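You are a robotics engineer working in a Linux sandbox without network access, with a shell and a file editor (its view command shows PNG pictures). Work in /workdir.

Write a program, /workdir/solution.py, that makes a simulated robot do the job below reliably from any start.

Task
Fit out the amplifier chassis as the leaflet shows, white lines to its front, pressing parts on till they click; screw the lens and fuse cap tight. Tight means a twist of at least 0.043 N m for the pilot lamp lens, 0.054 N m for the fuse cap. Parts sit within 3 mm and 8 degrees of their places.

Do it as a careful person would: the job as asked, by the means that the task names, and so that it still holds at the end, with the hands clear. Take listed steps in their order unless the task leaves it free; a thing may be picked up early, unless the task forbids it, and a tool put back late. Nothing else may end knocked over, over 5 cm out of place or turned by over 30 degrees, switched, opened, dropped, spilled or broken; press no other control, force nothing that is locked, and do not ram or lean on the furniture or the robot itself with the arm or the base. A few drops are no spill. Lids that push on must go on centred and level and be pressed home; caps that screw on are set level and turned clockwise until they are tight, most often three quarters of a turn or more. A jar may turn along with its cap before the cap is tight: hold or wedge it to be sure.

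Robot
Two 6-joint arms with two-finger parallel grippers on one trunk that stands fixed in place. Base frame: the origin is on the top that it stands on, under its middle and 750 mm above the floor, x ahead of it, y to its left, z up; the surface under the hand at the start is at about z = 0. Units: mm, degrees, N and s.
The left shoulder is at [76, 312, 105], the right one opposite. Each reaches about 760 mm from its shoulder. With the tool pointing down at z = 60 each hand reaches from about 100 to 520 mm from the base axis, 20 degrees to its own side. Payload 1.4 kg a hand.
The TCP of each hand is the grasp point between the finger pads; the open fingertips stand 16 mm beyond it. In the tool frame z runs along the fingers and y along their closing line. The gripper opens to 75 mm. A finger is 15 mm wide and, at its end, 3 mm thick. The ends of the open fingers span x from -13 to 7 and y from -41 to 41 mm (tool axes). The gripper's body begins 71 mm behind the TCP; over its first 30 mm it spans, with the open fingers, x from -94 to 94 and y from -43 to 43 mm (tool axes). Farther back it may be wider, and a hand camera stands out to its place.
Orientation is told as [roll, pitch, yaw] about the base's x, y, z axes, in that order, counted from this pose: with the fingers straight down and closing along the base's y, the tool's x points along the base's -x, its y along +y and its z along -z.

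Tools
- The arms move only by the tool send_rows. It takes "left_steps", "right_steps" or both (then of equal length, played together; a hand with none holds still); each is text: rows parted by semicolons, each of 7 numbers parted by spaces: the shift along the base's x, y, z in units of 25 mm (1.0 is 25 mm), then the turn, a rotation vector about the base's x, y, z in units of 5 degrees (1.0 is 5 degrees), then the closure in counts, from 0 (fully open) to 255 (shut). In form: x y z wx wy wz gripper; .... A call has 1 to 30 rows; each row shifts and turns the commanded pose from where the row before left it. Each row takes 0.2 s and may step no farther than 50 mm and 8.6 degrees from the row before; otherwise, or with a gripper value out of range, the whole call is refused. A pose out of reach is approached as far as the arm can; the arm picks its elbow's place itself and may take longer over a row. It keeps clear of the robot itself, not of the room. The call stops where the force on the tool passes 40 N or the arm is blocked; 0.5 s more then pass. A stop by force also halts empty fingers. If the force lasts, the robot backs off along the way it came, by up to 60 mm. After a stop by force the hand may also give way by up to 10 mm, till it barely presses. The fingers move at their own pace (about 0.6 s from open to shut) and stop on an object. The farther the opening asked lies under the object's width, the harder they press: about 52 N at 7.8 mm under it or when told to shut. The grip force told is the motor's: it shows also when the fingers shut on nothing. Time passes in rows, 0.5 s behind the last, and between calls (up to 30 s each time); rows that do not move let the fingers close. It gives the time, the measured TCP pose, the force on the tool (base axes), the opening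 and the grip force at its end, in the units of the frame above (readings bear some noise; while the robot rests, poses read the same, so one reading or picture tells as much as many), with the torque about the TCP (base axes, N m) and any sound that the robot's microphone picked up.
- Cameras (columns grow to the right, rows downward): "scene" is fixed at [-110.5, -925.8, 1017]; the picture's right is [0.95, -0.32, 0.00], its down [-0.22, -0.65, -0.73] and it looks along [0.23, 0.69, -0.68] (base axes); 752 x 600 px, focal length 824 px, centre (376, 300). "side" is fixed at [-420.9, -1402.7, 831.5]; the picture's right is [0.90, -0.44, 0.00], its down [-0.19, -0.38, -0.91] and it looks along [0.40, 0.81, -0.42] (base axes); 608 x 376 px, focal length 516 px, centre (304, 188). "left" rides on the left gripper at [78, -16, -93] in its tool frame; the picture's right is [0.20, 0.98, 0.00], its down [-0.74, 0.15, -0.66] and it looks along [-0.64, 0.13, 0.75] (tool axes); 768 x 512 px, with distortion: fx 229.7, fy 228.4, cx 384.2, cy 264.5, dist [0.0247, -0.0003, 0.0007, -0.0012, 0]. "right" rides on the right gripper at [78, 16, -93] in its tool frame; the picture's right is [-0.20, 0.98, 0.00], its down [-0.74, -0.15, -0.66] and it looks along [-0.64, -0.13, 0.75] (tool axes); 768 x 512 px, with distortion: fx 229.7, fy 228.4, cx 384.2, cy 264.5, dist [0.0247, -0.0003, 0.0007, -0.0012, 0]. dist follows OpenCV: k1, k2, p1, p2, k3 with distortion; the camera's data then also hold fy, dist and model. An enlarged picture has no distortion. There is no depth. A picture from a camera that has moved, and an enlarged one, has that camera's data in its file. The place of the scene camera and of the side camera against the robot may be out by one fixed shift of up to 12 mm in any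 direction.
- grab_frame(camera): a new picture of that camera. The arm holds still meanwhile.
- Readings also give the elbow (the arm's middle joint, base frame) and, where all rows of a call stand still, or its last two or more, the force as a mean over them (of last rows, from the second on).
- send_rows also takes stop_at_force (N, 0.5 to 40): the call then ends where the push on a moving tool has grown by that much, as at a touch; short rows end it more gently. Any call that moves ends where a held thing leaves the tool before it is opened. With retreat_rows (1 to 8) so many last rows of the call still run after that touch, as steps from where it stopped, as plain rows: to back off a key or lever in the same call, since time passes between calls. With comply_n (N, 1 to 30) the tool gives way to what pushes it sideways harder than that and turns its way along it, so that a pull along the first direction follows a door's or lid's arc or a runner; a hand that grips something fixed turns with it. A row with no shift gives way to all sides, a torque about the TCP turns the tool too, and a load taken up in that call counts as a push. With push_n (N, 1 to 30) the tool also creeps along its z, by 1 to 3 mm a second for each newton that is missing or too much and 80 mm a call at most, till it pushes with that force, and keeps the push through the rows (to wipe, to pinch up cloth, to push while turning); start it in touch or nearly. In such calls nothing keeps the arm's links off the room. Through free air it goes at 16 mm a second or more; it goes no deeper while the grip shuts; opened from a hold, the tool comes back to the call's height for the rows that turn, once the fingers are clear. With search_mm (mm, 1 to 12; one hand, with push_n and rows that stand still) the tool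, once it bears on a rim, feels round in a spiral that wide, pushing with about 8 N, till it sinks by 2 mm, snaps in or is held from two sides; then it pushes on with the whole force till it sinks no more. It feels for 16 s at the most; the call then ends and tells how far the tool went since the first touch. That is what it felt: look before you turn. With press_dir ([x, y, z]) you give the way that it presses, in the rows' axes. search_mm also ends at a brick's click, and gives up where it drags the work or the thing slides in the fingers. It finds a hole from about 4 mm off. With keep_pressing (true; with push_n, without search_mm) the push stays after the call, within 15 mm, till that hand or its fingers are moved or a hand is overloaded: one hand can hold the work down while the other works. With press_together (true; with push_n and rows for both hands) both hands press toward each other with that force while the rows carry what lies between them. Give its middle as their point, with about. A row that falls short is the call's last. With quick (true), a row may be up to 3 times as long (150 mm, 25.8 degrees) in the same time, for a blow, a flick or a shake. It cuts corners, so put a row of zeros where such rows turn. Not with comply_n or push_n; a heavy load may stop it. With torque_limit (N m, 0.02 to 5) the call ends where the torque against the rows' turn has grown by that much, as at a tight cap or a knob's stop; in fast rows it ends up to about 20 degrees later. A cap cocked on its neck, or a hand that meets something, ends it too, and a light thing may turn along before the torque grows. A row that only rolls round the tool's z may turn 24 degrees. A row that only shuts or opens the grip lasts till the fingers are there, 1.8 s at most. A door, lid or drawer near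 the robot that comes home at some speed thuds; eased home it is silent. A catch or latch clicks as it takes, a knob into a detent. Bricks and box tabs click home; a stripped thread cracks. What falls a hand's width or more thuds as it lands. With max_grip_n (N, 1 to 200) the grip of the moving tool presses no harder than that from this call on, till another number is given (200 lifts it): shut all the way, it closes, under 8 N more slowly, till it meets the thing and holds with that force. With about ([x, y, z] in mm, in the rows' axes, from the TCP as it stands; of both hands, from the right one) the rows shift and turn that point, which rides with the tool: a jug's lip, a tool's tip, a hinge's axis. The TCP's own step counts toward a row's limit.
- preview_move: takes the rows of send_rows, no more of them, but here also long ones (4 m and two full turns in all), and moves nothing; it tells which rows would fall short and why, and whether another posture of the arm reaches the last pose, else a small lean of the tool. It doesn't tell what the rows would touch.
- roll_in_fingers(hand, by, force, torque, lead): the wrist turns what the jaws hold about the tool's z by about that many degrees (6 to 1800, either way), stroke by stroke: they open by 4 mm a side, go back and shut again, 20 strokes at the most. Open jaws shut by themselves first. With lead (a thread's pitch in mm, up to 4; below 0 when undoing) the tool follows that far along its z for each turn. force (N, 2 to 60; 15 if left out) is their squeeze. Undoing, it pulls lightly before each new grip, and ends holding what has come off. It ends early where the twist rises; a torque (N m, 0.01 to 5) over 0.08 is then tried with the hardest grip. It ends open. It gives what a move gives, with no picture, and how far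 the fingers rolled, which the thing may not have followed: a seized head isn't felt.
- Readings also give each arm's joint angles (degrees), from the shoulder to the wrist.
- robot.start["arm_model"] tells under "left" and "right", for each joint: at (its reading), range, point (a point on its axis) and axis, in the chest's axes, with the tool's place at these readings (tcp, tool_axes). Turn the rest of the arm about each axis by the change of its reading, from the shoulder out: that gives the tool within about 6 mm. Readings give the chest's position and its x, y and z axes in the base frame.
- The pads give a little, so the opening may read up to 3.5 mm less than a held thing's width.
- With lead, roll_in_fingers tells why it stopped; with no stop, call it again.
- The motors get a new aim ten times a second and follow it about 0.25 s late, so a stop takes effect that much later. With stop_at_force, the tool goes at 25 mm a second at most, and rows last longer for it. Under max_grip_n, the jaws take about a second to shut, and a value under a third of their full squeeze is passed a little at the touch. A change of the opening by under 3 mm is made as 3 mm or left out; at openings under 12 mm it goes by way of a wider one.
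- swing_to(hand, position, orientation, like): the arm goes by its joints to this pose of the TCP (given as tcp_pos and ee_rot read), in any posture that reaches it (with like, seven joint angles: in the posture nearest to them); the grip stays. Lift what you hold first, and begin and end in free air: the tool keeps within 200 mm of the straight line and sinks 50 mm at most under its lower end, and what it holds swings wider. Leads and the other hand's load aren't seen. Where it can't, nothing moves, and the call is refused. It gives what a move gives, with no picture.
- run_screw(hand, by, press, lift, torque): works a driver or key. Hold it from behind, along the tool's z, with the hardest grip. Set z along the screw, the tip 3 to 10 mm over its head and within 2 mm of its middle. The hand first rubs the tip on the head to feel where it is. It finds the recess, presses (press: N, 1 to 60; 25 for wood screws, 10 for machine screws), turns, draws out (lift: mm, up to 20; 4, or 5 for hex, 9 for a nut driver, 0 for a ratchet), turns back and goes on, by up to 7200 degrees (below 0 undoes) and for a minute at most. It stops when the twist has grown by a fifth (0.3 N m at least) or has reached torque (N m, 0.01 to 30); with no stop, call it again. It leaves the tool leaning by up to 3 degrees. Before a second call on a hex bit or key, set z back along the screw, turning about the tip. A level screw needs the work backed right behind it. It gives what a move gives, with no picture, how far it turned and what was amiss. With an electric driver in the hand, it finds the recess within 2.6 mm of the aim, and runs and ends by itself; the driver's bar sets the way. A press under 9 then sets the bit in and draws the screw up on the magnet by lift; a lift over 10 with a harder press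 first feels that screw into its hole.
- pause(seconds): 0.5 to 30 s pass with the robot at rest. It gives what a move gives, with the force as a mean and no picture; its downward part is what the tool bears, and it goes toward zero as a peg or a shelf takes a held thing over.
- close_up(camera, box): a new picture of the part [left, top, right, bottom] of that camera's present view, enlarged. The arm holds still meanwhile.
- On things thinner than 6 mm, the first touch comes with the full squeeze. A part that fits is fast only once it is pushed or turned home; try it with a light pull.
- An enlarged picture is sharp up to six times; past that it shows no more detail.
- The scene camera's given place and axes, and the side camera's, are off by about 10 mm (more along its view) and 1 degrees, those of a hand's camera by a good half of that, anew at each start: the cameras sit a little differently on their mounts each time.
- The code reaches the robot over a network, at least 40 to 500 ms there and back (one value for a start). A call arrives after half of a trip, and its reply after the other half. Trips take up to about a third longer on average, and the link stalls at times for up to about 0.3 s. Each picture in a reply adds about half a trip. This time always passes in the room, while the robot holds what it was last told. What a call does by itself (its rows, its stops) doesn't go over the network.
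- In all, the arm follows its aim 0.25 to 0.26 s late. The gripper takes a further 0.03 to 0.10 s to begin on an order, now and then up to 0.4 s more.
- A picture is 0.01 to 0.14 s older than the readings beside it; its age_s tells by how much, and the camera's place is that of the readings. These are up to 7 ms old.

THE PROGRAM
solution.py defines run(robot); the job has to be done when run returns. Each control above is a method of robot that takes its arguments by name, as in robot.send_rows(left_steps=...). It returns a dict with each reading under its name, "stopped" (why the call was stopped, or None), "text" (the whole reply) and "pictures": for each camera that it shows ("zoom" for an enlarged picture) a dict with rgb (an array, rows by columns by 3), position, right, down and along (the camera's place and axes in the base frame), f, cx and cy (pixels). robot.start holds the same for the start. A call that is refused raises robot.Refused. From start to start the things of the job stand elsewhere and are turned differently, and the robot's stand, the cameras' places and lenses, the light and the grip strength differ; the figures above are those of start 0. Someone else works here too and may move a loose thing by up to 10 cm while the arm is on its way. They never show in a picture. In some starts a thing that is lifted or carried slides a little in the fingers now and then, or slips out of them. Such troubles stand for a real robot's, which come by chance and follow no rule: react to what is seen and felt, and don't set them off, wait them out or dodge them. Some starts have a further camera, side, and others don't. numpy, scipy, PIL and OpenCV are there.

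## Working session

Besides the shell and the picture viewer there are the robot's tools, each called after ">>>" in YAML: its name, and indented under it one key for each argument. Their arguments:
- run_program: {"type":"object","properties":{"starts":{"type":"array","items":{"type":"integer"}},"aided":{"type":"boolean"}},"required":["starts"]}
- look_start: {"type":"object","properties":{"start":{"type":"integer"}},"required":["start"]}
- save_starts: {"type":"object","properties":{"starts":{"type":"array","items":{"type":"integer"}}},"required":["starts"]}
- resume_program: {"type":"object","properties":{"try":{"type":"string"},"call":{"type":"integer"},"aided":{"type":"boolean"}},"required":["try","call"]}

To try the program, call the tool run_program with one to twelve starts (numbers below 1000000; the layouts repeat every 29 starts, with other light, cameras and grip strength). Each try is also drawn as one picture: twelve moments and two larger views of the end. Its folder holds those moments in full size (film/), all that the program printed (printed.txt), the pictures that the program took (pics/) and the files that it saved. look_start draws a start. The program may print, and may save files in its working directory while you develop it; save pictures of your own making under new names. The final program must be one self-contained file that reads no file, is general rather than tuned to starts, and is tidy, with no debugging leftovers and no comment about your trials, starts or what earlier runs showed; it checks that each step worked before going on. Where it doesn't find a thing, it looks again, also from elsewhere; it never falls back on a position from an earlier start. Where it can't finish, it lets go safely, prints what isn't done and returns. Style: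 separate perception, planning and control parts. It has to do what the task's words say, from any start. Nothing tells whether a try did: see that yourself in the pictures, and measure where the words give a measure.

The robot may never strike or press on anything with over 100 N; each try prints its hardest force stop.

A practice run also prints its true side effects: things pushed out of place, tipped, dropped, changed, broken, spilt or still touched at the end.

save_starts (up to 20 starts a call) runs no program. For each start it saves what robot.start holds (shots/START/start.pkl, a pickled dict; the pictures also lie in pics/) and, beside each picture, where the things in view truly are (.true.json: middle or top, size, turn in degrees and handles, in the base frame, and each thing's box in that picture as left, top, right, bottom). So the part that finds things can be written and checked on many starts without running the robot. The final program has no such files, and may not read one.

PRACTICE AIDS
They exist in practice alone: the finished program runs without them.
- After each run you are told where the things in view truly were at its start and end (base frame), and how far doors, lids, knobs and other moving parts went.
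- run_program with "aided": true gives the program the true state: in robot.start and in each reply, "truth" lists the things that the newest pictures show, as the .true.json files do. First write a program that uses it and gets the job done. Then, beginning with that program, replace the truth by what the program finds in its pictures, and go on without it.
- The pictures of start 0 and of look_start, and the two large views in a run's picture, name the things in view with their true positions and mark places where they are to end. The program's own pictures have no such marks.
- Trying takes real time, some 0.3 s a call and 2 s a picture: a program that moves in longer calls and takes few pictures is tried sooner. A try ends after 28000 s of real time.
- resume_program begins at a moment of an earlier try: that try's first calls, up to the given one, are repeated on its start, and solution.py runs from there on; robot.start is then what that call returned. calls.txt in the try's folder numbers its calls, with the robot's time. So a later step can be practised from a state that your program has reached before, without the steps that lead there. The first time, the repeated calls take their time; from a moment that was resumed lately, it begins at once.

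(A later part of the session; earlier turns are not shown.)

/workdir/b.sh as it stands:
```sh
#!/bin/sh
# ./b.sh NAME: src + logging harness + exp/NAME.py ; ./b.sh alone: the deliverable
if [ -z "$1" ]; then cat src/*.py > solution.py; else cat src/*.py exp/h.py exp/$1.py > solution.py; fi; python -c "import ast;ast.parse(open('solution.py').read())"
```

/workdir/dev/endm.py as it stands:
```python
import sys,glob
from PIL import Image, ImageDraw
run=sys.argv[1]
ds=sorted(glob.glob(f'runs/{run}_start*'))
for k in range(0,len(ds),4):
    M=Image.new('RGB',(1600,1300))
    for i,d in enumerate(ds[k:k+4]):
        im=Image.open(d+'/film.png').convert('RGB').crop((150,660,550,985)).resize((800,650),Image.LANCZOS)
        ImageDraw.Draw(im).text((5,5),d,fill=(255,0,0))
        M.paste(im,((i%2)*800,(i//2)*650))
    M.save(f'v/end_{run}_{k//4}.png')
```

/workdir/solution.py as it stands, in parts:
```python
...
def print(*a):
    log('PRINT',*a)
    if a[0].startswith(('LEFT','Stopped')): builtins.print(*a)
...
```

>>> run_program:
  starts: [300,301,302,303,304,305,306,307,308,309,310,311]
  aided: true

```text
start 300: the program ran to its end; ended at 577 s after 283 calls; force stops 0; side effects: none; picture: runs/045_start300/film.png
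truly, at the start (base frame, mm): mains fuse middle [217.0, 347.0, 25.0], turned -90.0 degrees; power tube middle [284.0, 613.0, 16.0], turned -121.0 degrees; power tube middle [380.0, 480.0, 16.0], turned 13.0 degrees; rectifier tube middle [202.0, 455.0, 24.0], turned 63.0 degrees; filter capacitor middle [229.0, 399.0, 25.0], turned -32.0 degrees; preamp tube middle [287.0, 507.0, 19.0], turned 178.0 degrees; preamp tube middle [236.0, 512.0, 19.0], turned -70.0 degrees; preamp tube middle [270.0, 352.0, 42.0], turned -90.0 degrees; tube shield middle [232.0, -259.0, 21.0], turned -171.0 degrees; tube shield middle [339.0, -287.0, 41.0], turned -90.0 degrees; tube shield middle [339.0, -339.0, 41.0], turned -90.0 degrees; fuse cap middle [135.0, -11.0, 22.0], turned -58.0 degrees; pilot lamp lens middle [339.0, -184.0, 17.0], turned -90.0 degrees; amplifier knob middle [307.0, -139.0, 18.0], turned 155.0 degrees; amplifier knob middle [275.0, -219.0, 18.0], turned 175.0 degrees; amplifier knob middle [320.0, -241.0, 18.0], turned 159.0 degrees
truly, at the end (base frame, mm): mains fuse middle [200.0, -59.0, 75.0], turned 180.0 degrees; power tube middle [284.0, 613.0, 16.0], turned -121.0 degrees; power tube middle [380.0, 480.0, 16.0], turned 13.0 degrees; rectifier tube middle [202.0, 455.0, 24.0], turned 63.0 degrees; filter capacitor middle [229.0, 399.0, 25.0], turned -32.0 degrees; preamp tube middle [287.0, 507.0, 19.0], turned 178.0 degrees; preamp tube middle [236.0, 512.0, 19.0], turned -70.0 degrees; preamp tube middle [270.0, 352.0, 42.0], turned -90.0 degrees; tube shield middle [232.0, -259.0, 21.0], turned -172.0 degrees; tube shield middle [339.0, -287.0, 41.0], turned -90.0 degrees; tube shield middle [339.0, -339.0, 41.0], turned -90.0 degrees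; fuse cap middle [135.0, -11.0, 22.0], turned -58.0 degrees; pilot lamp lens middle [84.0, 133.0, 8.0], turned 106.0 degrees; amplifier knob middle [307.0, -139.0, 18.0], turned 155.0 degrees; amplifier knob middle [275.0, -219.0, 18.0], turned 175.0 degrees; amplifier knob middle [320.0, -241.0, 18.0], turned 159.0 degrees
fuse [((-33, -131, 75), 0)] FITTED (array([ -59., -159.,   75.]), 90.0, 0) 118s
pilot lamp lens [((-156, -163, 8), 139)] no way is found to take a pilot lamp lens 233s
LEFT [] cpu 166 mem 337 real 1222

start 301: the program ran to its end; ended at 616 s after 350 calls; force stops 0; side effects: none; picture: runs/045_start301/film.png
truly, at the start (base frame, mm): mains fuse middle [217.0, 397.0, 25.0], turned -90.0 degrees; power tube middle [331.0, 517.0, 51.0], turned -65.0 degrees; power tube middle [331.0, 401.0, 51.0], turned -120.0 degrees; rectifier tube middle [281.0, 585.0, 25.0], turned 175.0 degrees; filter capacitor middle [331.0, 459.0, 46.0], turned -110.0 degrees; preamp tube middle [233.0, 521.0, 19.0], turned 164.0 degrees; preamp tube middle [231.0, 577.0, 19.0], turned 152.0 degrees; preamp tube middle [210.0, 431.0, 19.0], turned -73.0 degrees; tube shield middle [339.0, -185.0, 41.0], turned -90.0 degrees; tube shield middle [339.0, -237.0, 41.0], turned -90.0 degrees; tube shield middle [182.0, -311.0, 22.0], turned -3.0 degrees; fuse cap middle [217.0, -87.0, 22.0], turned -90.0 degrees; pilot lamp lens middle [329.0, -79.0, 17.0], turned -112.0 degrees; amplifier knob middle [276.0, -97.0, 18.0], turned -70.0 degrees; amplifier knob middle [225.0, -149.0, 18.0], turned 92.0 degrees; amplifier knob middle [276.0, -193.0, 18.0], turned -80.0 degrees
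truly, at the end (base frame, mm): mains fuse middle [200.0, -9.0, 75.0], turned -120.0 degrees; power tube middle [331.0, 517.0, 51.0], turned -65.0 degrees; power tube middle [331.0, 401.0, 51.0], turned -120.0 degrees; rectifier tube middle [281.0, 585.0, 25.0], turned 175.0 degrees; filter capacitor middle [331.0, 459.0, 46.0], turned -110.0 degrees; preamp tube middle [233.0, 521.0, 19.0], turned 164.0 degrees; preamp tube middle [231.0, 577.0, 19.0], turned 152.0 degrees; preamp tube middle [210.0, 431.0, 19.0], turned -73.0 degrees; tube shield middle [339.0, -185.0, 41.0], turned -90.0 degrees; tube shield middle [339.0, -237.0, 41.0], turned -90.0 degrees; tube shield middle [182.0, -311.0, 22.0], turned -3.0 degrees; fuse cap middle [217.0, -87.0, 22.0], turned -90.0 degrees; pilot lamp lens middle [285.0, -254.0, 17.0], turned -35.0 degrees; amplifier knob middle [276.0, -97.0, 18.0], turned -70.0 degrees; amplifier knob middle [225.0, -149.0, 18.0], turned 93.0 degrees; amplifier knob middle [276.0, -193.0, 18.0], turned -80.0 degrees
pilot lamp lens [((-166, -151, 9), 90)] RECOVERED 323s
fuse [] FITTED (array([ -59., -159.,   75.]), -210.0, 0) 110s
LEFT [] cpu 149 mem 336 real 1340

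start 302: the program ran to its end; ended at 414 s after 202 calls; force stops 0; side effects: none; picture: runs/045_start302/film.png
truly, at the start (base frame, mm): mains fuse middle [217.0, 447.0, 25.0], turned -90.0 degrees; power tube middle [331.0, 567.0, 51.0], turned -65.0 degrees; power tube middle [331.0, 451.0, 51.0], turned -120.0 degrees; rectifier tube middle [331.0, 625.0, 56.0], turned -75.0 degrees; filter capacitor middle [331.0, 509.0, 46.0], turned -110.0 degrees; preamp tube middle [226.0, 545.0, 19.0], turned -34.0 degrees; preamp tube middle [238.0, 499.0, 19.0], turned -171.0 degrees; preamp tube middle [223.0, 642.0, 19.0], turned -95.0 degrees; tube shield middle [339.0, -135.0, 41.0], turned -90.0 degrees; tube shield middle [339.0, -187.0, 41.0], turned -90.0 degrees; tube shield middle [219.0, -268.0, 20.0], turned -8.0 degrees; fuse cap middle [210.0, -222.0, 22.0], turned 25.0 degrees; pilot lamp lens middle [339.0, -84.0, 17.0], turned -90.0 degrees; amplifier knob middle [292.0, -33.0, 18.0], turned 35.0 degrees; amplifier knob middle [239.0, -101.0, 18.0], turned -29.0 degrees; amplifier knob middle [276.0, -143.0, 18.0], turned -80.0 degrees
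truly, at the end (base frame, mm): power tube middle [331.0, 567.0, 51.0], turned -65.0 degrees; power tube middle [331.0, 451.0, 51.0], turned -120.0 degrees; rectifier tube middle [331.0, 625.0, 56.0], turned -75.0 degrees; filter capacitor middle [331.0, 509.0, 46.0], turned -110.0 degrees; preamp tube middle [224.0, 547.0, 19.0], turned 142.0 degrees; preamp tube middle [235.0, 498.0, 19.0], turned -172.0 degrees; preamp tube middle [222.0, 637.0, 19.0], turned -98.0 degrees; tube shield middle [339.0, -135.0, 41.0], turned -91.0 degrees; tube shield middle [339.0, -187.0, 41.0], turned -90.0 degrees; tube shield middle [219.0, -268.0, 20.0], turned -8.0 degrees; fuse cap middle [210.0, -222.0, 22.0], turned 25.0 degrees; pilot lamp lens middle [225.0, -54.0, 17.0], turned 0.0 degrees; amplifier knob middle [292.0, -33.0, 18.0], turned 35.0 degrees; amplifier knob middle [239.0, -101.0, 18.0], turned -28.0 degrees; amplifier knob middle [276.0, -143.0, 18.0], turned -80.0 degrees; amplifier knob middle [232.0, -152.0, 18.0], turned -149.0 degrees
fuse [((-142, 46, 8), 71)] TIME 130s
pilot lamp lens [((-47, -310, 17), 180)] RECOVERED 117s
LEFT [] cpu 592 mem 330 real 1703

start 303: the program ran to its end; ended at 554 s after 356 calls; force stops 0; side effects: none; picture: runs/045_start303/film.png
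truly, at the start (base frame, mm): power tube middle [207.0, 532.0, 25.0], turned 146.0 degrees; power tube middle [231.0, 722.0, 16.0], turned -93.0 degrees; rectifier tube middle [273.0, 623.0, 25.0], turned 57.0 degrees; filter capacitor middle [216.0, 582.0, 25.0], turned -131.0 degrees; preamp tube middle [215.0, 487.0, 19.0], turned -79.0 degrees; preamp tube middle [270.0, 502.0, 42.0], turned -90.0 degrees; preamp tube middle [286.0, 415.0, 19.0], turned -85.0 degrees; tube shield middle [339.0, -135.0, 41.0], turned -90.0 degrees; tube shield middle [339.0, -187.0, 41.0], turned -90.0 degrees; tube shield middle [339.0, -239.0, 41.0], turned -90.0 degrees; fuse cap middle [193.0, -223.0, 22.0], turned 5.0 degrees; pilot lamp lens middle [339.0, -84.0, 17.0], turned -90.0 degrees; amplifier knob middle [276.0, -47.0, 18.0], turned -70.0 degrees; amplifier knob middle [276.0, -95.0, 18.0], turned -125.0 degrees; amplifier knob middle [276.0, -143.0, 18.0], turned -80.0 degrees; amplifier knob middle [257.0, -195.0, 18.0], turned 112.0 degrees
truly, at the end (base frame, mm): mains fuse middle [122.0, 141.0, 9.0], turned -87.0 degrees; power tube middle [211.0, 537.0, 25.0], turned 64.0 degrees; power tube middle [231.0, 722.0, 16.0], turned -93.0 degrees; rectifier tube middle [271.0, 624.0, 24.0], turned 136.0 degrees; filter capacitor middle [225.0, 583.0, 25.0], turned 8.0 degrees; preamp tube middle [186.0, 480.0, 19.0], turned -87.0 degrees; preamp tube middle [270.0, 502.0, 42.0], turned -90.0 degrees; preamp tube middle [286.0, 411.0, 19.0], turned -88.0 degrees; tube shield middle [339.0, -135.0, 41.0], turned -90.0 degrees; tube shield middle [339.0, -187.0, 41.0], turned -90.0 degrees; tube shield middle [339.0, -239.0, 41.0], turned -90.0 degrees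; fuse cap middle [193.0, -223.0, 22.0], turned 5.0 degrees; pilot lamp lens middle [143.0, 455.0, 17.0], turned -28.0 degrees; amplifier knob middle [276.0, -47.0, 18.0], turned -70.0 degrees; amplifier knob middle [276.0, -95.0, 18.0], turned -125.0 degrees; amplifier knob middle [276.0, -143.0, 18.0], turned -80.0 degrees
pilot lamp lens [((-1, -65, 67), 180)] RECOVERED 76s
fuse [((-137, -59, 9), 113)] TIME 320s
LEFT [] cpu 231 mem 324 real 1375

start 304: the program ran to its end; ended at 563 s after 261 calls; force stops 0; side effects: none; picture: runs/045_start304/film.png
truly, at the start (base frame, mm): mains fuse middle [217.0, 397.0, 25.0], turned -90.0 degrees; power tube middle [331.0, 517.0, 51.0], turned -65.0 degrees; power tube middle [331.0, 401.0, 51.0], turned -120.0 degrees; rectifier tube middle [331.0, 575.0, 56.0], turned -75.0 degrees; filter capacitor middle [258.0, 555.0, 27.0], turned 36.0 degrees; preamp tube middle [209.0, 557.0, 19.0], turned -41.0 degrees; preamp tube middle [236.0, 425.0, 19.0], turned -162.0 degrees; preamp tube middle [201.0, 470.0, 19.0], turned -179.0 degrees; tube shield middle [339.0, -185.0, 41.0], turned -90.0 degrees; tube shield middle [232.0, -276.0, 21.0], turned -116.0 degrees; tube shield middle [181.0, -174.0, 21.0], turned -112.0 degrees; fuse cap middle [143.0, 17.0, 22.0], turned 122.0 degrees; pilot lamp lens middle [339.0, -134.0, 17.0], turned -90.0 degrees; amplifier knob middle [295.0, -91.0, 18.0], turned 128.0 degrees; amplifier knob middle [276.0, -145.0, 18.0], turned -125.0 degrees; amplifier knob middle [276.0, -193.0, 18.0], turned -80.0 degrees
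truly, at the end (base frame, mm): mains fuse middle [232.0, 82.0, 75.0], turned -90.0 degrees; power tube middle [331.0, 517.0, 51.0], turned -65.0 degrees; power tube middle [331.0, 401.0, 51.0], turned -120.0 degrees; rectifier tube middle [331.0, 575.0, 56.0], turned -75.0 degrees; filter capacitor middle [275.0, 562.0, 25.0], turned 22.0 degrees; preamp tube middle [209.0, 557.0, 19.0], turned -41.0 degrees; preamp tube middle [236.0, 425.0, 19.0], turned -162.0 degrees; preamp tube middle [201.0, 470.0, 19.0], turned -179.0 degrees; tube shield middle [339.0, -185.0, 41.0], turned -90.0 degrees; tube shield middle [232.0, -276.0, 21.0], turned -116.0 degrees; tube shield middle [181.0, -174.0, 21.0], turned -112.0 degrees; fuse cap middle [143.0, 17.0, 22.0], turned 122.0 degrees; pilot lamp lens middle [234.0, -37.0, 67.0], turned 99.0 degrees; amplifier knob middle [295.0, -91.0, 18.0], turned 128.0 degrees; amplifier knob middle [276.0, -145.0, 18.0], turned -125.0 degrees; amplifier knob middle [276.0, -193.0, 18.0], turned -80.0 degrees
fuse [] TIME 209s
pilot lamp lens [((-90, -251, 17), 139)] RECOVERED 151s
LEFT [] cpu 408 mem 327 real 1729

start 305: the program ran to its end; ended at 421 s after 215 calls; force stops 0; side effects: none; picture: runs/045_start305/film.png
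truly, at the start (base frame, mm): power tube middle [331.0, 417.0, 51.0], turned -65.0 degrees; power tube middle [226.0, 477.0, 25.0], turned -164.0 degrees; rectifier tube middle [230.0, 363.0, 24.0], turned -35.0 degrees; filter capacitor middle [201.0, 426.0, 25.0], turned 127.0 degrees; preamp tube middle [296.0, 364.0, 19.0], turned -179.0 degrees; preamp tube middle [282.0, 467.0, 19.0], turned -122.0 degrees; preamp tube middle [270.0, 302.0, 42.0], turned -90.0 degrees; tube shield middle [283.0, -291.0, 21.0], turned -156.0 degrees; tube shield middle [331.0, -364.0, 21.0], turned -99.0 degrees; tube shield middle [185.0, -289.0, 21.0], turned -133.0 degrees; fuse cap middle [154.0, -199.0, 22.0], turned -165.0 degrees; pilot lamp lens middle [339.0, -234.0, 17.0], turned -90.0 degrees; amplifier knob middle [328.0, -183.0, 18.0], turned 107.0 degrees; amplifier knob middle [224.0, -179.0, 18.0], turned -25.0 degrees; amplifier knob middle [225.0, -341.0, 18.0], turned -120.0 degrees; amplifier knob middle [276.0, -341.0, 18.0], turned -50.0 degrees
truly, at the end (base frame, mm): mains fuse middle [276.0, 202.0, 75.0], turned -91.0 degrees; power tube middle [331.0, 417.0, 51.0], turned -65.0 degrees; power tube middle [226.0, 477.0, 25.0], turned -164.0 degrees; rectifier tube middle [230.0, 363.0, 24.0], turned -32.0 degrees; filter capacitor middle [201.0, 426.0, 25.0], turned 127.0 degrees; preamp tube middle [296.0, 364.0, 19.0], turned -179.0 degrees; preamp tube middle [282.0, 467.0, 19.0], turned -122.0 degrees; preamp tube middle [270.0, 302.0, 42.0], turned -90.0 degrees; tube shield middle [283.0, -291.0, 21.0], turned -156.0 degrees; tube shield middle [331.0, -364.0, 21.0], turned -99.0 degrees; tube shield middle [185.0, -289.0, 21.0], turned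 -133.0 degrees; fuse cap middle [154.0, -199.0, 22.0], turned -165.0 degrees; pilot lamp lens middle [249.0, -397.0, 17.0], turned 48.0 degrees; amplifier knob middle [328.0, -183.0, 18.0], turned 107.0 degrees; amplifier knob middle [224.0, -179.0, 18.0], turned -25.0 degrees; amplifier knob middle [225.0, -341.0, 18.0], turned -120.0 degrees
pilot lamp lens [((-47, -299, 17), 180)] RECOVERED 213s
fuse ? the fuse has left the fingers 17s
EXC

start 306: the program ran to its end; ended at 417 s after 220 calls; force stops 0; side effects: none; picture: runs/045_start306/film.png
truly, at the start (base frame, mm): mains fuse middle [217.0, 347.0, 25.0], turned -90.0 degrees; power tube middle [269.0, 608.0, 16.0], turned -111.0 degrees; power tube middle [331.0, 351.0, 51.0], turned -120.0 degrees; rectifier tube middle [207.0, 454.0, 25.0], turned -88.0 degrees; filter capacitor middle [331.0, 409.0, 46.0], turned -110.0 degrees; preamp tube middle [270.0, 452.0, 42.0], turned -90.0 degrees; preamp tube middle [346.0, 619.0, 10.0], turned -87.0 degrees; preamp tube middle [264.0, 507.0, 19.0], turned 83.0 degrees; tube shield middle [339.0, -235.0, 41.0], turned -90.0 degrees; tube shield middle [277.0, -241.0, 21.0], turned -86.0 degrees; tube shield middle [215.0, -231.0, 21.0], turned 127.0 degrees; fuse cap middle [148.0, -27.0, 22.0], turned -116.0 degrees; pilot lamp lens middle [339.0, -184.0, 17.0], turned -90.0 degrees; amplifier knob middle [225.0, -139.0, 18.0], turned -153.0 degrees; amplifier knob middle [276.0, -195.0, 18.0], turned -125.0 degrees; amplifier knob middle [276.0, -295.0, 18.0], turned -51.0 degrees
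truly, at the end (base frame, mm): mains fuse middle [199.0, -60.0, 75.0], turned -79.0 degrees; power tube middle [269.0, 608.0, 16.0], turned -111.0 degrees; power tube middle [331.0, 351.0, 51.0], turned -120.0 degrees; rectifier tube middle [207.0, 454.0, 25.0], turned -88.0 degrees; filter capacitor middle [331.0, 409.0, 46.0], turned -110.0 degrees; preamp tube middle [270.0, 452.0, 42.0], turned -90.0 degrees; preamp tube middle [346.0, 619.0, 10.0], turned -87.0 degrees; preamp tube middle [264.0, 507.0, 19.0], turned 83.0 degrees; tube shield middle [339.0, -235.0, 41.0], turned -90.0 degrees; tube shield middle [277.0, -241.0, 21.0], turned -86.0 degrees; tube shield middle [215.0, -231.0, 21.0], turned 127.0 degrees; fuse cap middle [148.0, -27.0, 22.0], turned -116.0 degrees; pilot lamp lens middle [242.0, 18.0, 67.0], turned -177.0 degrees; amplifier knob middle [225.0, -139.0, 18.0], turned -153.0 degrees; amplifier knob middle [276.0, -195.0, 18.0], turned -125.0 degrees; amplifier knob middle [276.0, -295.0, 18.0], turned -51.0 degrees
fuse [((-81, 277, 12), 90)] FITTED (array([ -60., -160.,   75.]), -169.0, 0) 82s
pilot lamp lens [((-93, -158, 18), 90)] RECOVERED 161s
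LEFT [] cpu 123 mem 328 real 988

start 307: the program ran to its end; ended at 605 s after 282 calls; force stops 0; side effects: none; picture: runs/045_start307/film.png
truly, at the start (base frame, mm): mains fuse middle [217.0, 347.0, 25.0], turned -90.0 degrees; power tube middle [247.0, 627.0, 15.0], turned -78.0 degrees; power tube middle [370.0, 348.0, 15.0], turned 13.0 degrees; rectifier tube middle [331.0, 525.0, 56.0], turned -75.0 degrees; filter capacitor middle [331.0, 409.0, 46.0], turned -110.0 degrees; preamp tube middle [270.0, 452.0, 42.0], turned -90.0 degrees; preamp tube middle [228.0, 407.0, 19.0], turned -24.0 degrees; preamp tube middle [249.0, 489.0, 19.0], turned 70.0 degrees; tube shield middle [339.0, -235.0, 41.0], turned -90.0 degrees; tube shield middle [339.0, -287.0, 41.0], turned -90.0 degrees; tube shield middle [161.0, -137.0, 21.0], turned -93.0 degrees; fuse cap middle [234.0, -352.0, 22.0], turned 150.0 degrees; pilot lamp lens middle [339.0, -184.0, 17.0], turned -90.0 degrees; amplifier knob middle [239.0, -152.0, 18.0], turned -164.0 degrees; amplifier knob middle [276.0, -195.0, 18.0], turned -125.0 degrees; amplifier knob middle [225.0, -243.0, 18.0], turned 64.0 degrees
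truly, at the end (base frame, mm): mains fuse middle [201.0, -60.0, 75.0], turned -166.0 degrees; power tube middle [247.0, 627.0, 15.0], turned -78.0 degrees; power tube middle [370.0, 348.0, 15.0], turned 13.0 degrees; rectifier tube middle [331.0, 525.0, 56.0], turned -75.0 degrees; filter capacitor middle [331.0, 409.0, 46.0], turned -110.0 degrees; preamp tube middle [270.0, 452.0, 42.0], turned -90.0 degrees; preamp tube middle [228.0, 407.0, 19.0], turned -24.0 degrees; preamp tube middle [249.0, 489.0, 19.0], turned 70.0 degrees; tube shield middle [339.0, -235.0, 41.0], turned -90.0 degrees; tube shield middle [339.0, -287.0, 41.0], turned -90.0 degrees; tube shield middle [161.0, -139.0, 21.0], turned -98.0 degrees; fuse cap middle [234.0, -352.0, 22.0], turned 150.0 degrees; pilot lamp lens middle [208.0, -302.0, 17.0], turned 157.0 degrees; amplifier knob middle [239.0, -152.0, 18.0], turned -165.0 degrees; amplifier knob middle [276.0, -195.0, 18.0], turned -125.0 degrees; amplifier knob middle [225.0, -243.0, 18.0], turned 64.0 degrees
pilot lamp lens [((-45, -230, 17), 180)] RECOVERED 189s
fuse [((-60, -226, 12), 90)] FITTED (array([ -58., -160.,   75.]), -256.0, 180) 212s
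LEFT [] cpu 133 mem 336 real 1442

start 308: the program ran to its end; ended at 257 s after 151 calls; force stops 0; side effects: none; picture: runs/045_start308/film.png
truly, at the start (base frame, mm): mains fuse middle [217.0, 397.0, 25.0], turned -90.0 degrees; power tube middle [331.0, 517.0, 51.0], turned -65.0 degrees; power tube middle [254.0, 574.0, 25.0], turned 3.0 degrees; rectifier tube middle [331.0, 575.0, 56.0], turned -75.0 degrees; filter capacitor middle [331.0, 459.0, 46.0], turned -110.0 degrees; preamp tube middle [207.0, 435.0, 19.0], turned -42.0 degrees; preamp tube middle [220.0, 516.0, 19.0], turned 17.0 degrees; preamp tube middle [309.0, 397.0, 37.0], turned 137.0 degrees; tube shield middle [339.0, -185.0, 41.0], turned -90.0 degrees; tube shield middle [339.0, -237.0, 41.0], turned -90.0 degrees; tube shield middle [366.0, -307.0, 18.0], turned 111.0 degrees; fuse cap middle [188.0, -131.0, 22.0], turned -105.0 degrees; pilot lamp lens middle [263.0, -88.0, 17.0], turned -40.0 degrees; amplifier knob middle [323.0, -88.0, 18.0], turned -13.0 degrees; amplifier knob middle [228.0, -155.0, 18.0], turned -13.0 degrees; amplifier knob middle [223.0, -229.0, 18.0], turned -94.0 degrees
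truly, at the end (base frame, mm): mains fuse middle [148.0, 444.0, 25.0], turned -60.0 degrees; power tube middle [331.0, 517.0, 51.0], turned -65.0 degrees; power tube middle [254.0, 574.0, 25.0], turned 3.0 degrees; rectifier tube middle [331.0, 575.0, 56.0], turned -75.0 degrees; filter capacitor middle [331.0, 459.0, 46.0], turned -110.0 degrees; preamp tube middle [207.0, 435.0, 19.0], turned -42.0 degrees; preamp tube middle [220.0, 516.0, 19.0], turned 17.0 degrees; preamp tube middle [309.0, 397.0, 37.0], turned 137.0 degrees; tube shield middle [339.0, -185.0, 41.0], turned -90.0 degrees; tube shield middle [339.0, -237.0, 41.0], turned -90.0 degrees; tube shield middle [366.0, -307.0, 18.0], turned 112.0 degrees; fuse cap middle [188.0, -131.0, 22.0], turned -105.0 degrees; pilot lamp lens middle [202.0, -84.0, 17.0], turned 136.0 degrees; amplifier knob middle [323.0, -88.0, 18.0], turned -13.0 degrees; amplifier knob middle [228.0, -155.0, 18.0], turned -13.0 degrees; amplifier knob middle [223.0, -229.0, 18.0], turned -94.0 degrees
fuse ? nowhere to let fall 10s
pilot lamp lens [((-59, -245, 18), 90)] RECOVERED 54s
LEFT [] cpu 55 mem 336 real 646

start 309: the program ran to its end; ended at 366 s after 231 calls; force stops 0; side effects: none; picture: runs/045_start309/film.png
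truly, at the start (base frame, mm): power tube middle [209.0, 491.0, 25.0], turned -27.0 degrees; power tube middle [331.0, 451.0, 51.0], turned -120.0 degrees; rectifier tube middle [204.0, 586.0, 25.0], turned -71.0 degrees; filter capacitor middle [323.0, 706.0, 16.0], turned 90.0 degrees; preamp tube middle [260.0, 584.0, 19.0], turned 87.0 degrees; preamp tube middle [293.0, 614.0, 19.0], turned -157.0 degrees; preamp tube middle [270.0, 452.0, 42.0], turned -90.0 degrees; tube shield middle [339.0, -135.0, 41.0], turned -90.0 degrees; tube shield middle [226.0, -199.0, 21.0], turned -33.0 degrees; tube shield middle [325.0, -276.0, 12.0], turned 90.0 degrees; fuse cap middle [147.0, 81.0, 22.0], turned -71.0 degrees; pilot lamp lens middle [328.0, -72.0, 17.0], turned 171.0 degrees; amplifier knob middle [276.0, -47.0, 18.0], turned -70.0 degrees; amplifier knob middle [266.0, -114.0, 18.0], turned -35.0 degrees; amplifier knob middle [220.0, -127.0, 18.0], turned -22.0 degrees; amplifier knob middle [289.0, -189.0, 18.0], turned 110.0 degrees
truly, at the end (base frame, mm): mains fuse middle [199.0, 40.0, 75.0], turned -45.0 degrees; power tube middle [212.0, 496.0, 25.0], turned 54.0 degrees; power tube middle [331.0, 451.0, 51.0], turned -120.0 degrees; rectifier tube middle [208.0, 587.0, 25.0], turned 9.0 degrees; filter capacitor middle [323.0, 706.0, 16.0], turned 90.0 degrees; preamp tube middle [260.0, 584.0, 19.0], turned 87.0 degrees; preamp tube middle [293.0, 614.0, 19.0], turned -157.0 degrees; preamp tube middle [270.0, 452.0, 42.0], turned -90.0 degrees; tube shield middle [339.0, -135.0, 41.0], turned -90.0 degrees; tube shield middle [226.0, -199.0, 21.0], turned -33.0 degrees; tube shield middle [325.0, -276.0, 12.0], turned 90.0 degrees; fuse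 cap middle [147.0, 81.0, 22.0], turned -71.0 degrees; pilot lamp lens middle [141.0, 550.0, 17.0], turned 8.0 degrees; amplifier knob middle [276.0, -47.0, 18.0], turned -70.0 degrees; amplifier knob middle [266.0, -114.0, 18.0], turned -35.0 degrees; amplifier knob middle [220.0, -127.0, 18.0], turned -22.0 degrees
pilot lamp lens [((1, -60, 67), 180)] RECOVERED 143s
fuse [((-51, -49, 75), 0)] FITTED (array([ -60., -160.,   75.]), -135.0, 0) 48s
LEFT [] cpu 75 mem 334 real 848

start 310: the program ran to its end; ended at 823 s after 297 calls; force stops 0; side effects: none; picture: runs/045_start310/film.png
truly, at the start (base frame, mm): mains fuse middle [217.0, 447.0, 25.0], turned -90.0 degrees; power tube middle [397.0, 682.0, 16.0], turned 0.0 degrees; power tube middle [331.0, 451.0, 51.0], turned -120.0 degrees; rectifier tube middle [204.0, 489.0, 25.0], turned 46.0 degrees; filter capacitor middle [331.0, 509.0, 46.0], turned -110.0 degrees; preamp tube middle [275.0, 636.0, 19.0], turned 84.0 degrees; preamp tube middle [270.0, 502.0, 42.0], turned -90.0 degrees; preamp tube middle [236.0, 587.0, 19.0], turned -44.0 degrees; tube shield middle [339.0, -135.0, 41.0], turned -90.0 degrees; tube shield middle [222.0, -215.0, 21.0], turned 52.0 degrees; tube shield middle [173.0, -250.0, 21.0], turned 70.0 degrees; fuse cap middle [213.0, -62.0, 22.0], turned -93.0 degrees; pilot lamp lens middle [309.0, -61.0, 17.0], turned 46.0 degrees; amplifier knob middle [230.0, -107.0, 18.0], turned 78.0 degrees; amplifier knob middle [267.0, -27.0, 18.0], turned 10.0 degrees; amplifier knob middle [330.0, -195.0, 18.0], turned 115.0 degrees
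truly, at the end (base frame, mm): mains fuse middle [200.0, 40.0, 75.0], turned 132.0 degrees; power tube middle [397.0, 682.0, 16.0], turned 0.0 degrees; power tube middle [331.0, 451.0, 51.0], turned -120.0 degrees; rectifier tube middle [206.0, 487.0, 25.0], turned -35.0 degrees; filter capacitor middle [331.0, 509.0, 46.0], turned -110.0 degrees; preamp tube middle [272.0, 641.0, 19.0], turned 117.0 degrees; preamp tube middle [270.0, 502.0, 42.0], turned -90.0 degrees; preamp tube middle [238.0, 582.0, 19.0], turned -68.0 degrees; tube shield middle [339.0, -135.0, 41.0], turned -90.0 degrees; tube shield middle [222.0, -215.0, 21.0], turned 52.0 degrees; tube shield middle [173.0, -250.0, 21.0], turned 70.0 degrees; fuse cap middle [213.0, -62.0, 22.0], turned -94.0 degrees; pilot lamp lens middle [151.0, 65.0, 17.0], turned -22.0 degrees; amplifier knob middle [230.0, -107.0, 18.0], turned 78.0 degrees; amplifier knob middle [267.0, -27.0, 18.0], turned 10.0 degrees; amplifier knob middle [330.0, -195.0, 18.0], turned 115.0 degrees
fuse [((-57, 182, 62), 90)] FITTED (array([ -59., -160.,   75.]), 42.0, 0) 81s
pilot lamp lens [((-108, -135, 17), 180)] TIME 550s
LEFT [] cpu 464 mem 332 real 1881

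start 311: the program ran to its end; ended at 736 s after 436 calls; force stops 0; side effects: none; picture: runs/045_start311/film.png
truly, at the start (base frame, mm): mains fuse middle [217.0, 447.0, 25.0], turned -90.0 degrees; power tube middle [331.0, 567.0, 51.0], turned -65.0 degrees; power tube middle [331.0, 451.0, 51.0], turned -120.0 degrees; rectifier tube middle [331.0, 625.0, 56.0], turned -75.0 degrees; filter capacitor middle [331.0, 509.0, 46.0], turned -110.0 degrees; preamp tube middle [226.0, 601.0, 19.0], turned -36.0 degrees; preamp tube middle [270.0, 502.0, 42.0], turned -90.0 degrees; preamp tube middle [221.0, 554.0, 19.0], turned -14.0 degrees; tube shield middle [225.0, -179.0, 21.0], turned 127.0 degrees; tube shield middle [319.0, -221.0, 21.0], turned 84.0 degrees; tube shield middle [202.0, -249.0, 21.0], turned 126.0 degrees; fuse cap middle [167.0, -107.0, 22.0], turned -143.0 degrees; pilot lamp lens middle [339.0, -84.0, 17.0], turned -90.0 degrees; amplifier knob middle [276.0, -47.0, 18.0], turned -70.0 degrees; amplifier knob middle [321.0, -37.0, 18.0], turned -82.0 degrees; amplifier knob middle [296.0, -141.0, 18.0], turned 19.0 degrees
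truly, at the end (base frame, mm): mains fuse middle [201.0, 41.0, 75.0], turned -117.0 degrees; power tube middle [331.0, 567.0, 51.0], turned -65.0 degrees; power tube middle [331.0, 451.0, 51.0], turned -120.0 degrees; rectifier tube middle [331.0, 625.0, 56.0], turned -75.0 degrees; filter capacitor middle [331.0, 509.0, 46.0], turned -110.0 degrees; preamp tube middle [231.0, 598.0, 19.0], turned -43.0 degrees; preamp tube middle [270.0, 502.0, 42.0], turned -90.0 degrees; preamp tube middle [226.0, 552.0, 19.0], turned -32.0 degrees; tube shield middle [225.0, -179.0, 21.0], turned 127.0 degrees; tube shield middle [319.0, -221.0, 21.0], turned 84.0 degrees; tube shield middle [202.0, -249.0, 21.0], turned 126.0 degrees; fuse cap middle [167.0, -107.0, 22.0], turned -143.0 degrees; pilot lamp lens middle [159.0, 501.0, 17.0], turned -173.0 degrees; amplifier knob middle [276.0, -47.0, 18.0], turned -70.0 degrees; amplifier knob middle [321.0, -37.0, 18.0], turned -82.0 degrees; amplifier knob middle [296.0, -141.0, 18.0], turned 19.0 degrees
pilot lamp lens [((-30, -332, 18), 122)] RECOVERED 256s
fuse [((-85, -235, 12), 90)] FITTED (array([ -58., -159.,   75.]), -207.0, 0) 282s
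LEFT [] cpu 140 mem 326 real 1709
```

```bash
cd /workdir && ./b.sh && cp solution.py bak/solution_v19b.py && cp bak/solution_v18.py solution.py; tail -22 runs/045_start305/log.txt | cut -c1-200; for s in 300 302 303 304 310; do echo "== $s"; grep -E "FELL|TAKE|PRINT|RESULT|searched" runs/045_start$s/log.txt | cut -c1-140 | head -0; done
```

```text
 199   393  TAKE left SEAT c12.0 [-42. 247. 25.] t0 lean0 h38 gap6 tool0>0 to [-59. -160. 59.] t0
 202   396   inplace #32 cam0.2 True like 0.71 fuse [-42. 247. 25.] t0.0 | err [0. 0. 0.] t0
 202   396   again #32 cam0.2 True moved 0.0 like 0.71 fuse [-42. 247. 25.] t0.0 | err [0. 0. 0.] t0
 206   402   grip moved [-0.1 -0.1 -0.3] foot[-42. 247. 9.] t0.0 F[0.3 -1.3 1.7] Mz0.05 gap5.0 g59 aim[0.2 -0.3 0.5]
 207   404   taken foot[-43.7 247. 30.5] t0.3 F[0.4 -0.2 0.1] Mz-0.01 gap5.0 g59 aim[1.3 0.1 3.5]
 208   408    > stopped in row 10 (left hand): the held thing left the tool; the commanded pose is now the measured one
 209   410 RESULT fuse ? the fuse has left the fingers 17s
 211   414 PRINT While clearing away: the fuse has left the fingers.
 213   416 PRINT While clearing away: the fuse has left the fingers.
 215   421 PRINT While clearing away: the fuse has left the fingers.
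 215   421 Traceback (most recent call last):
  File "solution.py", line 3354, in run
    job.finish(); log('creep',np.median(H.creep,0)*10,np.max(H.creep,0)*10); print('LEFT',[s.name for s in job.seats],usage())
    ~~~~~~~~~~^^
  File "solution.py", line 3170, in finish
    step()
    ~~~~^^
  File "solution.py", line 3166, in <lambda>
    steps = [lambda: arm.part and self.put_down(arm, self.seats[0]), lambda: arm.part and self.drop_off(arm),
                                                     ~~~~~~~~~~^^^
IndexError: list index out of range

== 300
== 302
== 303
== 304
== 310
```

```bash
cd /workdir; md5sum solution.py bak/solution_v18.py bak/solution_v19b.py; wc -l solution.py; ls; python -c "import ast;ast.parse(open('solution.py').read());print('ok')"
```

```text
b04b5d07d6b57c9713c66ede2e86ba14  solution.py
b04b5d07d6b57c9713c66ede2e86ba14  bak/solution_v18.py
4362439346323f245f4797dc7ab1ff03  bak/solution_v19b.py
3092 solution.py
b.sh
bak
dev
exp
l.sh
pics
runs
shots
solution.py
src
start0
v
ok
```

>>> run_program:
  starts: [924,925,926]

```text
start 924: the program ran to its end; ended at 1815 s after 978 calls; force stops 0; side effects: none; picture: runs/046_start924/film.png
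truly, at the start (base frame, mm): mains fuse middle [217.0, 347.0, 25.0], turned -90.0 degrees; power tube middle [290.0, 509.0, 24.0], turned -163.0 degrees; power tube middle [414.0, 580.0, 16.0], turned -175.0 degrees; rectifier tube middle [225.0, 532.0, 24.0], turned -30.0 degrees; filter capacitor middle [296.0, 394.0, 45.0], turned 73.0 degrees; preamp tube middle [224.0, 447.0, 19.0], turned 93.0 degrees; preamp tube middle [222.0, 405.0, 19.0], turned -26.0 degrees; preamp tube middle [270.0, 352.0, 42.0], turned -90.0 degrees; tube shield middle [339.0, -235.0, 41.0], turned -90.0 degrees; tube shield middle [331.0, -306.0, 21.0], turned -27.0 degrees; tube shield middle [284.0, -344.0, 21.0], turned 81.0 degrees; fuse cap middle [186.0, -181.0, 22.0], turned -134.0 degrees; pilot lamp lens middle [262.0, -138.0, 17.0], turned 111.0 degrees; amplifier knob middle [331.0, -132.0, 18.0], turned -114.0 degrees; amplifier knob middle [332.0, -187.0, 18.0], turned 32.0 degrees; amplifier knob middle [220.0, -294.0, 18.0], turned 4.0 degrees
truly, at the end (base frame, mm): power tube middle [310.0, 240.0, 99.0], turned -91.0 degrees; power tube middle [310.0, 178.0, 99.0], turned -91.0 degrees; rectifier tube middle [310.0, 116.0, 104.0], turned -91.0 degrees; filter capacitor middle [254.0, 96.0, 95.0], turned -90.0 degrees; preamp tube middle [256.0, 213.0, 88.0], turned -87.0 degrees; preamp tube middle [256.0, 161.0, 88.0], turned 86.0 degrees; preamp tube middle [256.0, 265.0, 88.0], turned -45.0 degrees; tube shield middle [256.0, 265.0, 91.0], turned -104.0 degrees; tube shield middle [256.0, 161.0, 91.0], turned 75.0 degrees; tube shield middle [256.0, 213.0, 91.0], turned 167.0 degrees; fuse cap middle [200.0, -60.0, 83.0], turned 43.0 degrees; pilot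 lamp lens middle [200.0, 5.0, 67.0], turned -6.0 degrees; amplifier knob middle [200.0, 73.0, 71.0], turned -90.0 degrees; amplifier knob middle [200.0, 121.0, 71.0], turned -91.0 degrees; amplifier knob middle [200.0, 169.0, 71.0], turned -92.0 degrees; amplifier knob middle [200.0, 217.0, 71.0], turned -90.0 degrees
power tube: the fingers met something on their way to the power tube
All parts are fitted.

start 925: the program ran to its end; ended at 1536 s after 970 calls; force stops 0; side effects: none; picture: runs/046_start925/film.png
truly, at the start (base frame, mm): mains fuse middle [217.0, 347.0, 25.0], turned -90.0 degrees; power tube middle [239.0, 482.0, 24.0], turned -56.0 degrees; power tube middle [331.0, 351.0, 51.0], turned -120.0 degrees; rectifier tube middle [388.0, 594.0, 15.0], turned 45.0 degrees; filter capacitor middle [331.0, 409.0, 46.0], turned -110.0 degrees; preamp tube middle [276.0, 534.0, 19.0], turned 175.0 degrees; preamp tube middle [300.0, 493.0, 19.0], turned 2.0 degrees; preamp tube middle [211.0, 409.0, 19.0], turned 56.0 degrees; tube shield middle [339.0, -235.0, 41.0], turned -90.0 degrees; tube shield middle [339.0, -287.0, 41.0], turned -90.0 degrees; tube shield middle [207.0, -177.0, 21.0], turned -63.0 degrees; fuse cap middle [190.0, -241.0, 22.0], turned -68.0 degrees; pilot lamp lens middle [339.0, -184.0, 17.0], turned -90.0 degrees; amplifier knob middle [276.0, -147.0, 18.0], turned -70.0 degrees; amplifier knob middle [276.0, -195.0, 18.0], turned -125.0 degrees; amplifier knob middle [276.0, -243.0, 18.0], turned -80.0 degrees
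truly, at the end (base frame, mm): power tube middle [310.0, 178.0, 99.0], turned -90.0 degrees; power tube middle [310.0, 240.0, 99.0], turned -89.0 degrees; rectifier tube middle [310.0, 116.0, 104.0], turned -89.0 degrees; filter capacitor middle [254.0, 96.0, 95.0], turned -91.0 degrees; preamp tube middle [256.0, 213.0, 88.0], turned 109.0 degrees; preamp tube middle [256.0, 265.0, 88.0], turned -80.0 degrees; tube shield middle [256.0, 265.0, 91.0], turned -103.0 degrees; tube shield middle [256.0, 213.0, 91.0], turned -119.0 degrees; tube shield middle [256.0, 161.0, 91.0], turned 136.0 degrees; fuse cap middle [200.0, -60.0, 83.0], turned 128.0 degrees; pilot lamp lens middle [200.0, 5.0, 67.0], turned -72.0 degrees; amplifier knob middle [200.0, 265.0, 71.0], turned -90.0 degrees; amplifier knob middle [200.0, 121.0, 71.0], turned -90.0 degrees; amplifier knob middle [200.0, 217.0, 71.0], turned -91.0 degrees; amplifier knob middle [200.0, 169.0, 71.0], turned -90.0 degrees; amplifier knob middle [200.0, 73.0, 71.0], turned -90.0 degrees
All parts are fitted.

start 926: the program ran to its end; ended at 1678 s after 926 calls; force stops 0; side effects: none; picture: runs/046_start926/film.png
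truly, at the start (base frame, mm): mains fuse middle [217.0, 297.0, 25.0], turned -90.0 degrees; power tube middle [271.0, 448.0, 25.0], turned -92.0 degrees; power tube middle [331.0, 301.0, 51.0], turned -120.0 degrees; rectifier tube middle [401.0, 428.0, 15.0], turned 79.0 degrees; filter capacitor middle [200.0, 435.0, 25.0], turned 126.0 degrees; preamp tube middle [211.0, 353.0, 19.0], turned -103.0 degrees; preamp tube middle [270.0, 352.0, 42.0], turned -90.0 degrees; preamp tube middle [270.0, 302.0, 42.0], turned -90.0 degrees; tube shield middle [339.0, -285.0, 41.0], turned -90.0 degrees; tube shield middle [230.0, -308.0, 21.0], turned 124.0 degrees; tube shield middle [191.0, -385.0, 21.0], turned 71.0 degrees; fuse cap middle [186.0, -247.0, 22.0], turned -55.0 degrees; pilot lamp lens middle [339.0, -234.0, 17.0], turned -90.0 degrees; amplifier knob middle [295.0, -177.0, 18.0], turned 104.0 degrees; amplifier knob middle [246.0, -250.0, 18.0], turned 4.0 degrees; amplifier knob middle [276.0, -293.0, 18.0], turned -80.0 degrees
truly, at the end (base frame, mm): power tube middle [310.0, 128.0, 99.0], turned -91.0 degrees; power tube middle [310.0, 190.0, 99.0], turned -90.0 degrees; rectifier tube middle [310.0, 66.0, 104.0], turned -91.0 degrees; filter capacitor middle [254.0, 46.0, 95.0], turned -91.0 degrees; preamp tube middle [256.0, 215.0, 88.0], turned -45.0 degrees; preamp tube middle [256.0, 163.0, 88.0], turned 165.0 degrees; tube shield middle [256.0, 215.0, 91.0], turned -120.0 degrees; tube shield middle [256.0, 111.0, 91.0], turned 168.0 degrees; tube shield middle [256.0, 163.0, 91.0], turned 135.0 degrees; fuse cap middle [200.0, -110.0, 83.0], turned 134.0 degrees; pilot lamp lens middle [200.0, -45.0, 67.0], turned 147.0 degrees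; amplifier knob middle [200.0, 215.0, 71.0], turned -91.0 degrees; amplifier knob middle [200.0, 167.0, 71.0], turned -93.0 degrees; amplifier knob middle [200.0, 119.0, 71.0], turned -89.0 degrees; amplifier knob middle [200.0, 71.0, 71.0], turned -90.0 degrees; amplifier knob middle [200.0, 23.0, 71.0], turned -91.0 degrees
All parts are fitted.
```

```bash
cd /workdir; md5sum solution.py bak/solution_v18.py; cat runs/046_start924/printed.txt; python dev/endm.py 046; ls v/end_046*
```

```text
b04b5d07d6b57c9713c66ede2e86ba14  solution.py
b04b5d07d6b57c9713c66ede2e86ba14  bak/solution_v18.py
power tube: the fingers met something on their way to the power tube
All parts are fitted.
v/end_046_0.png
```

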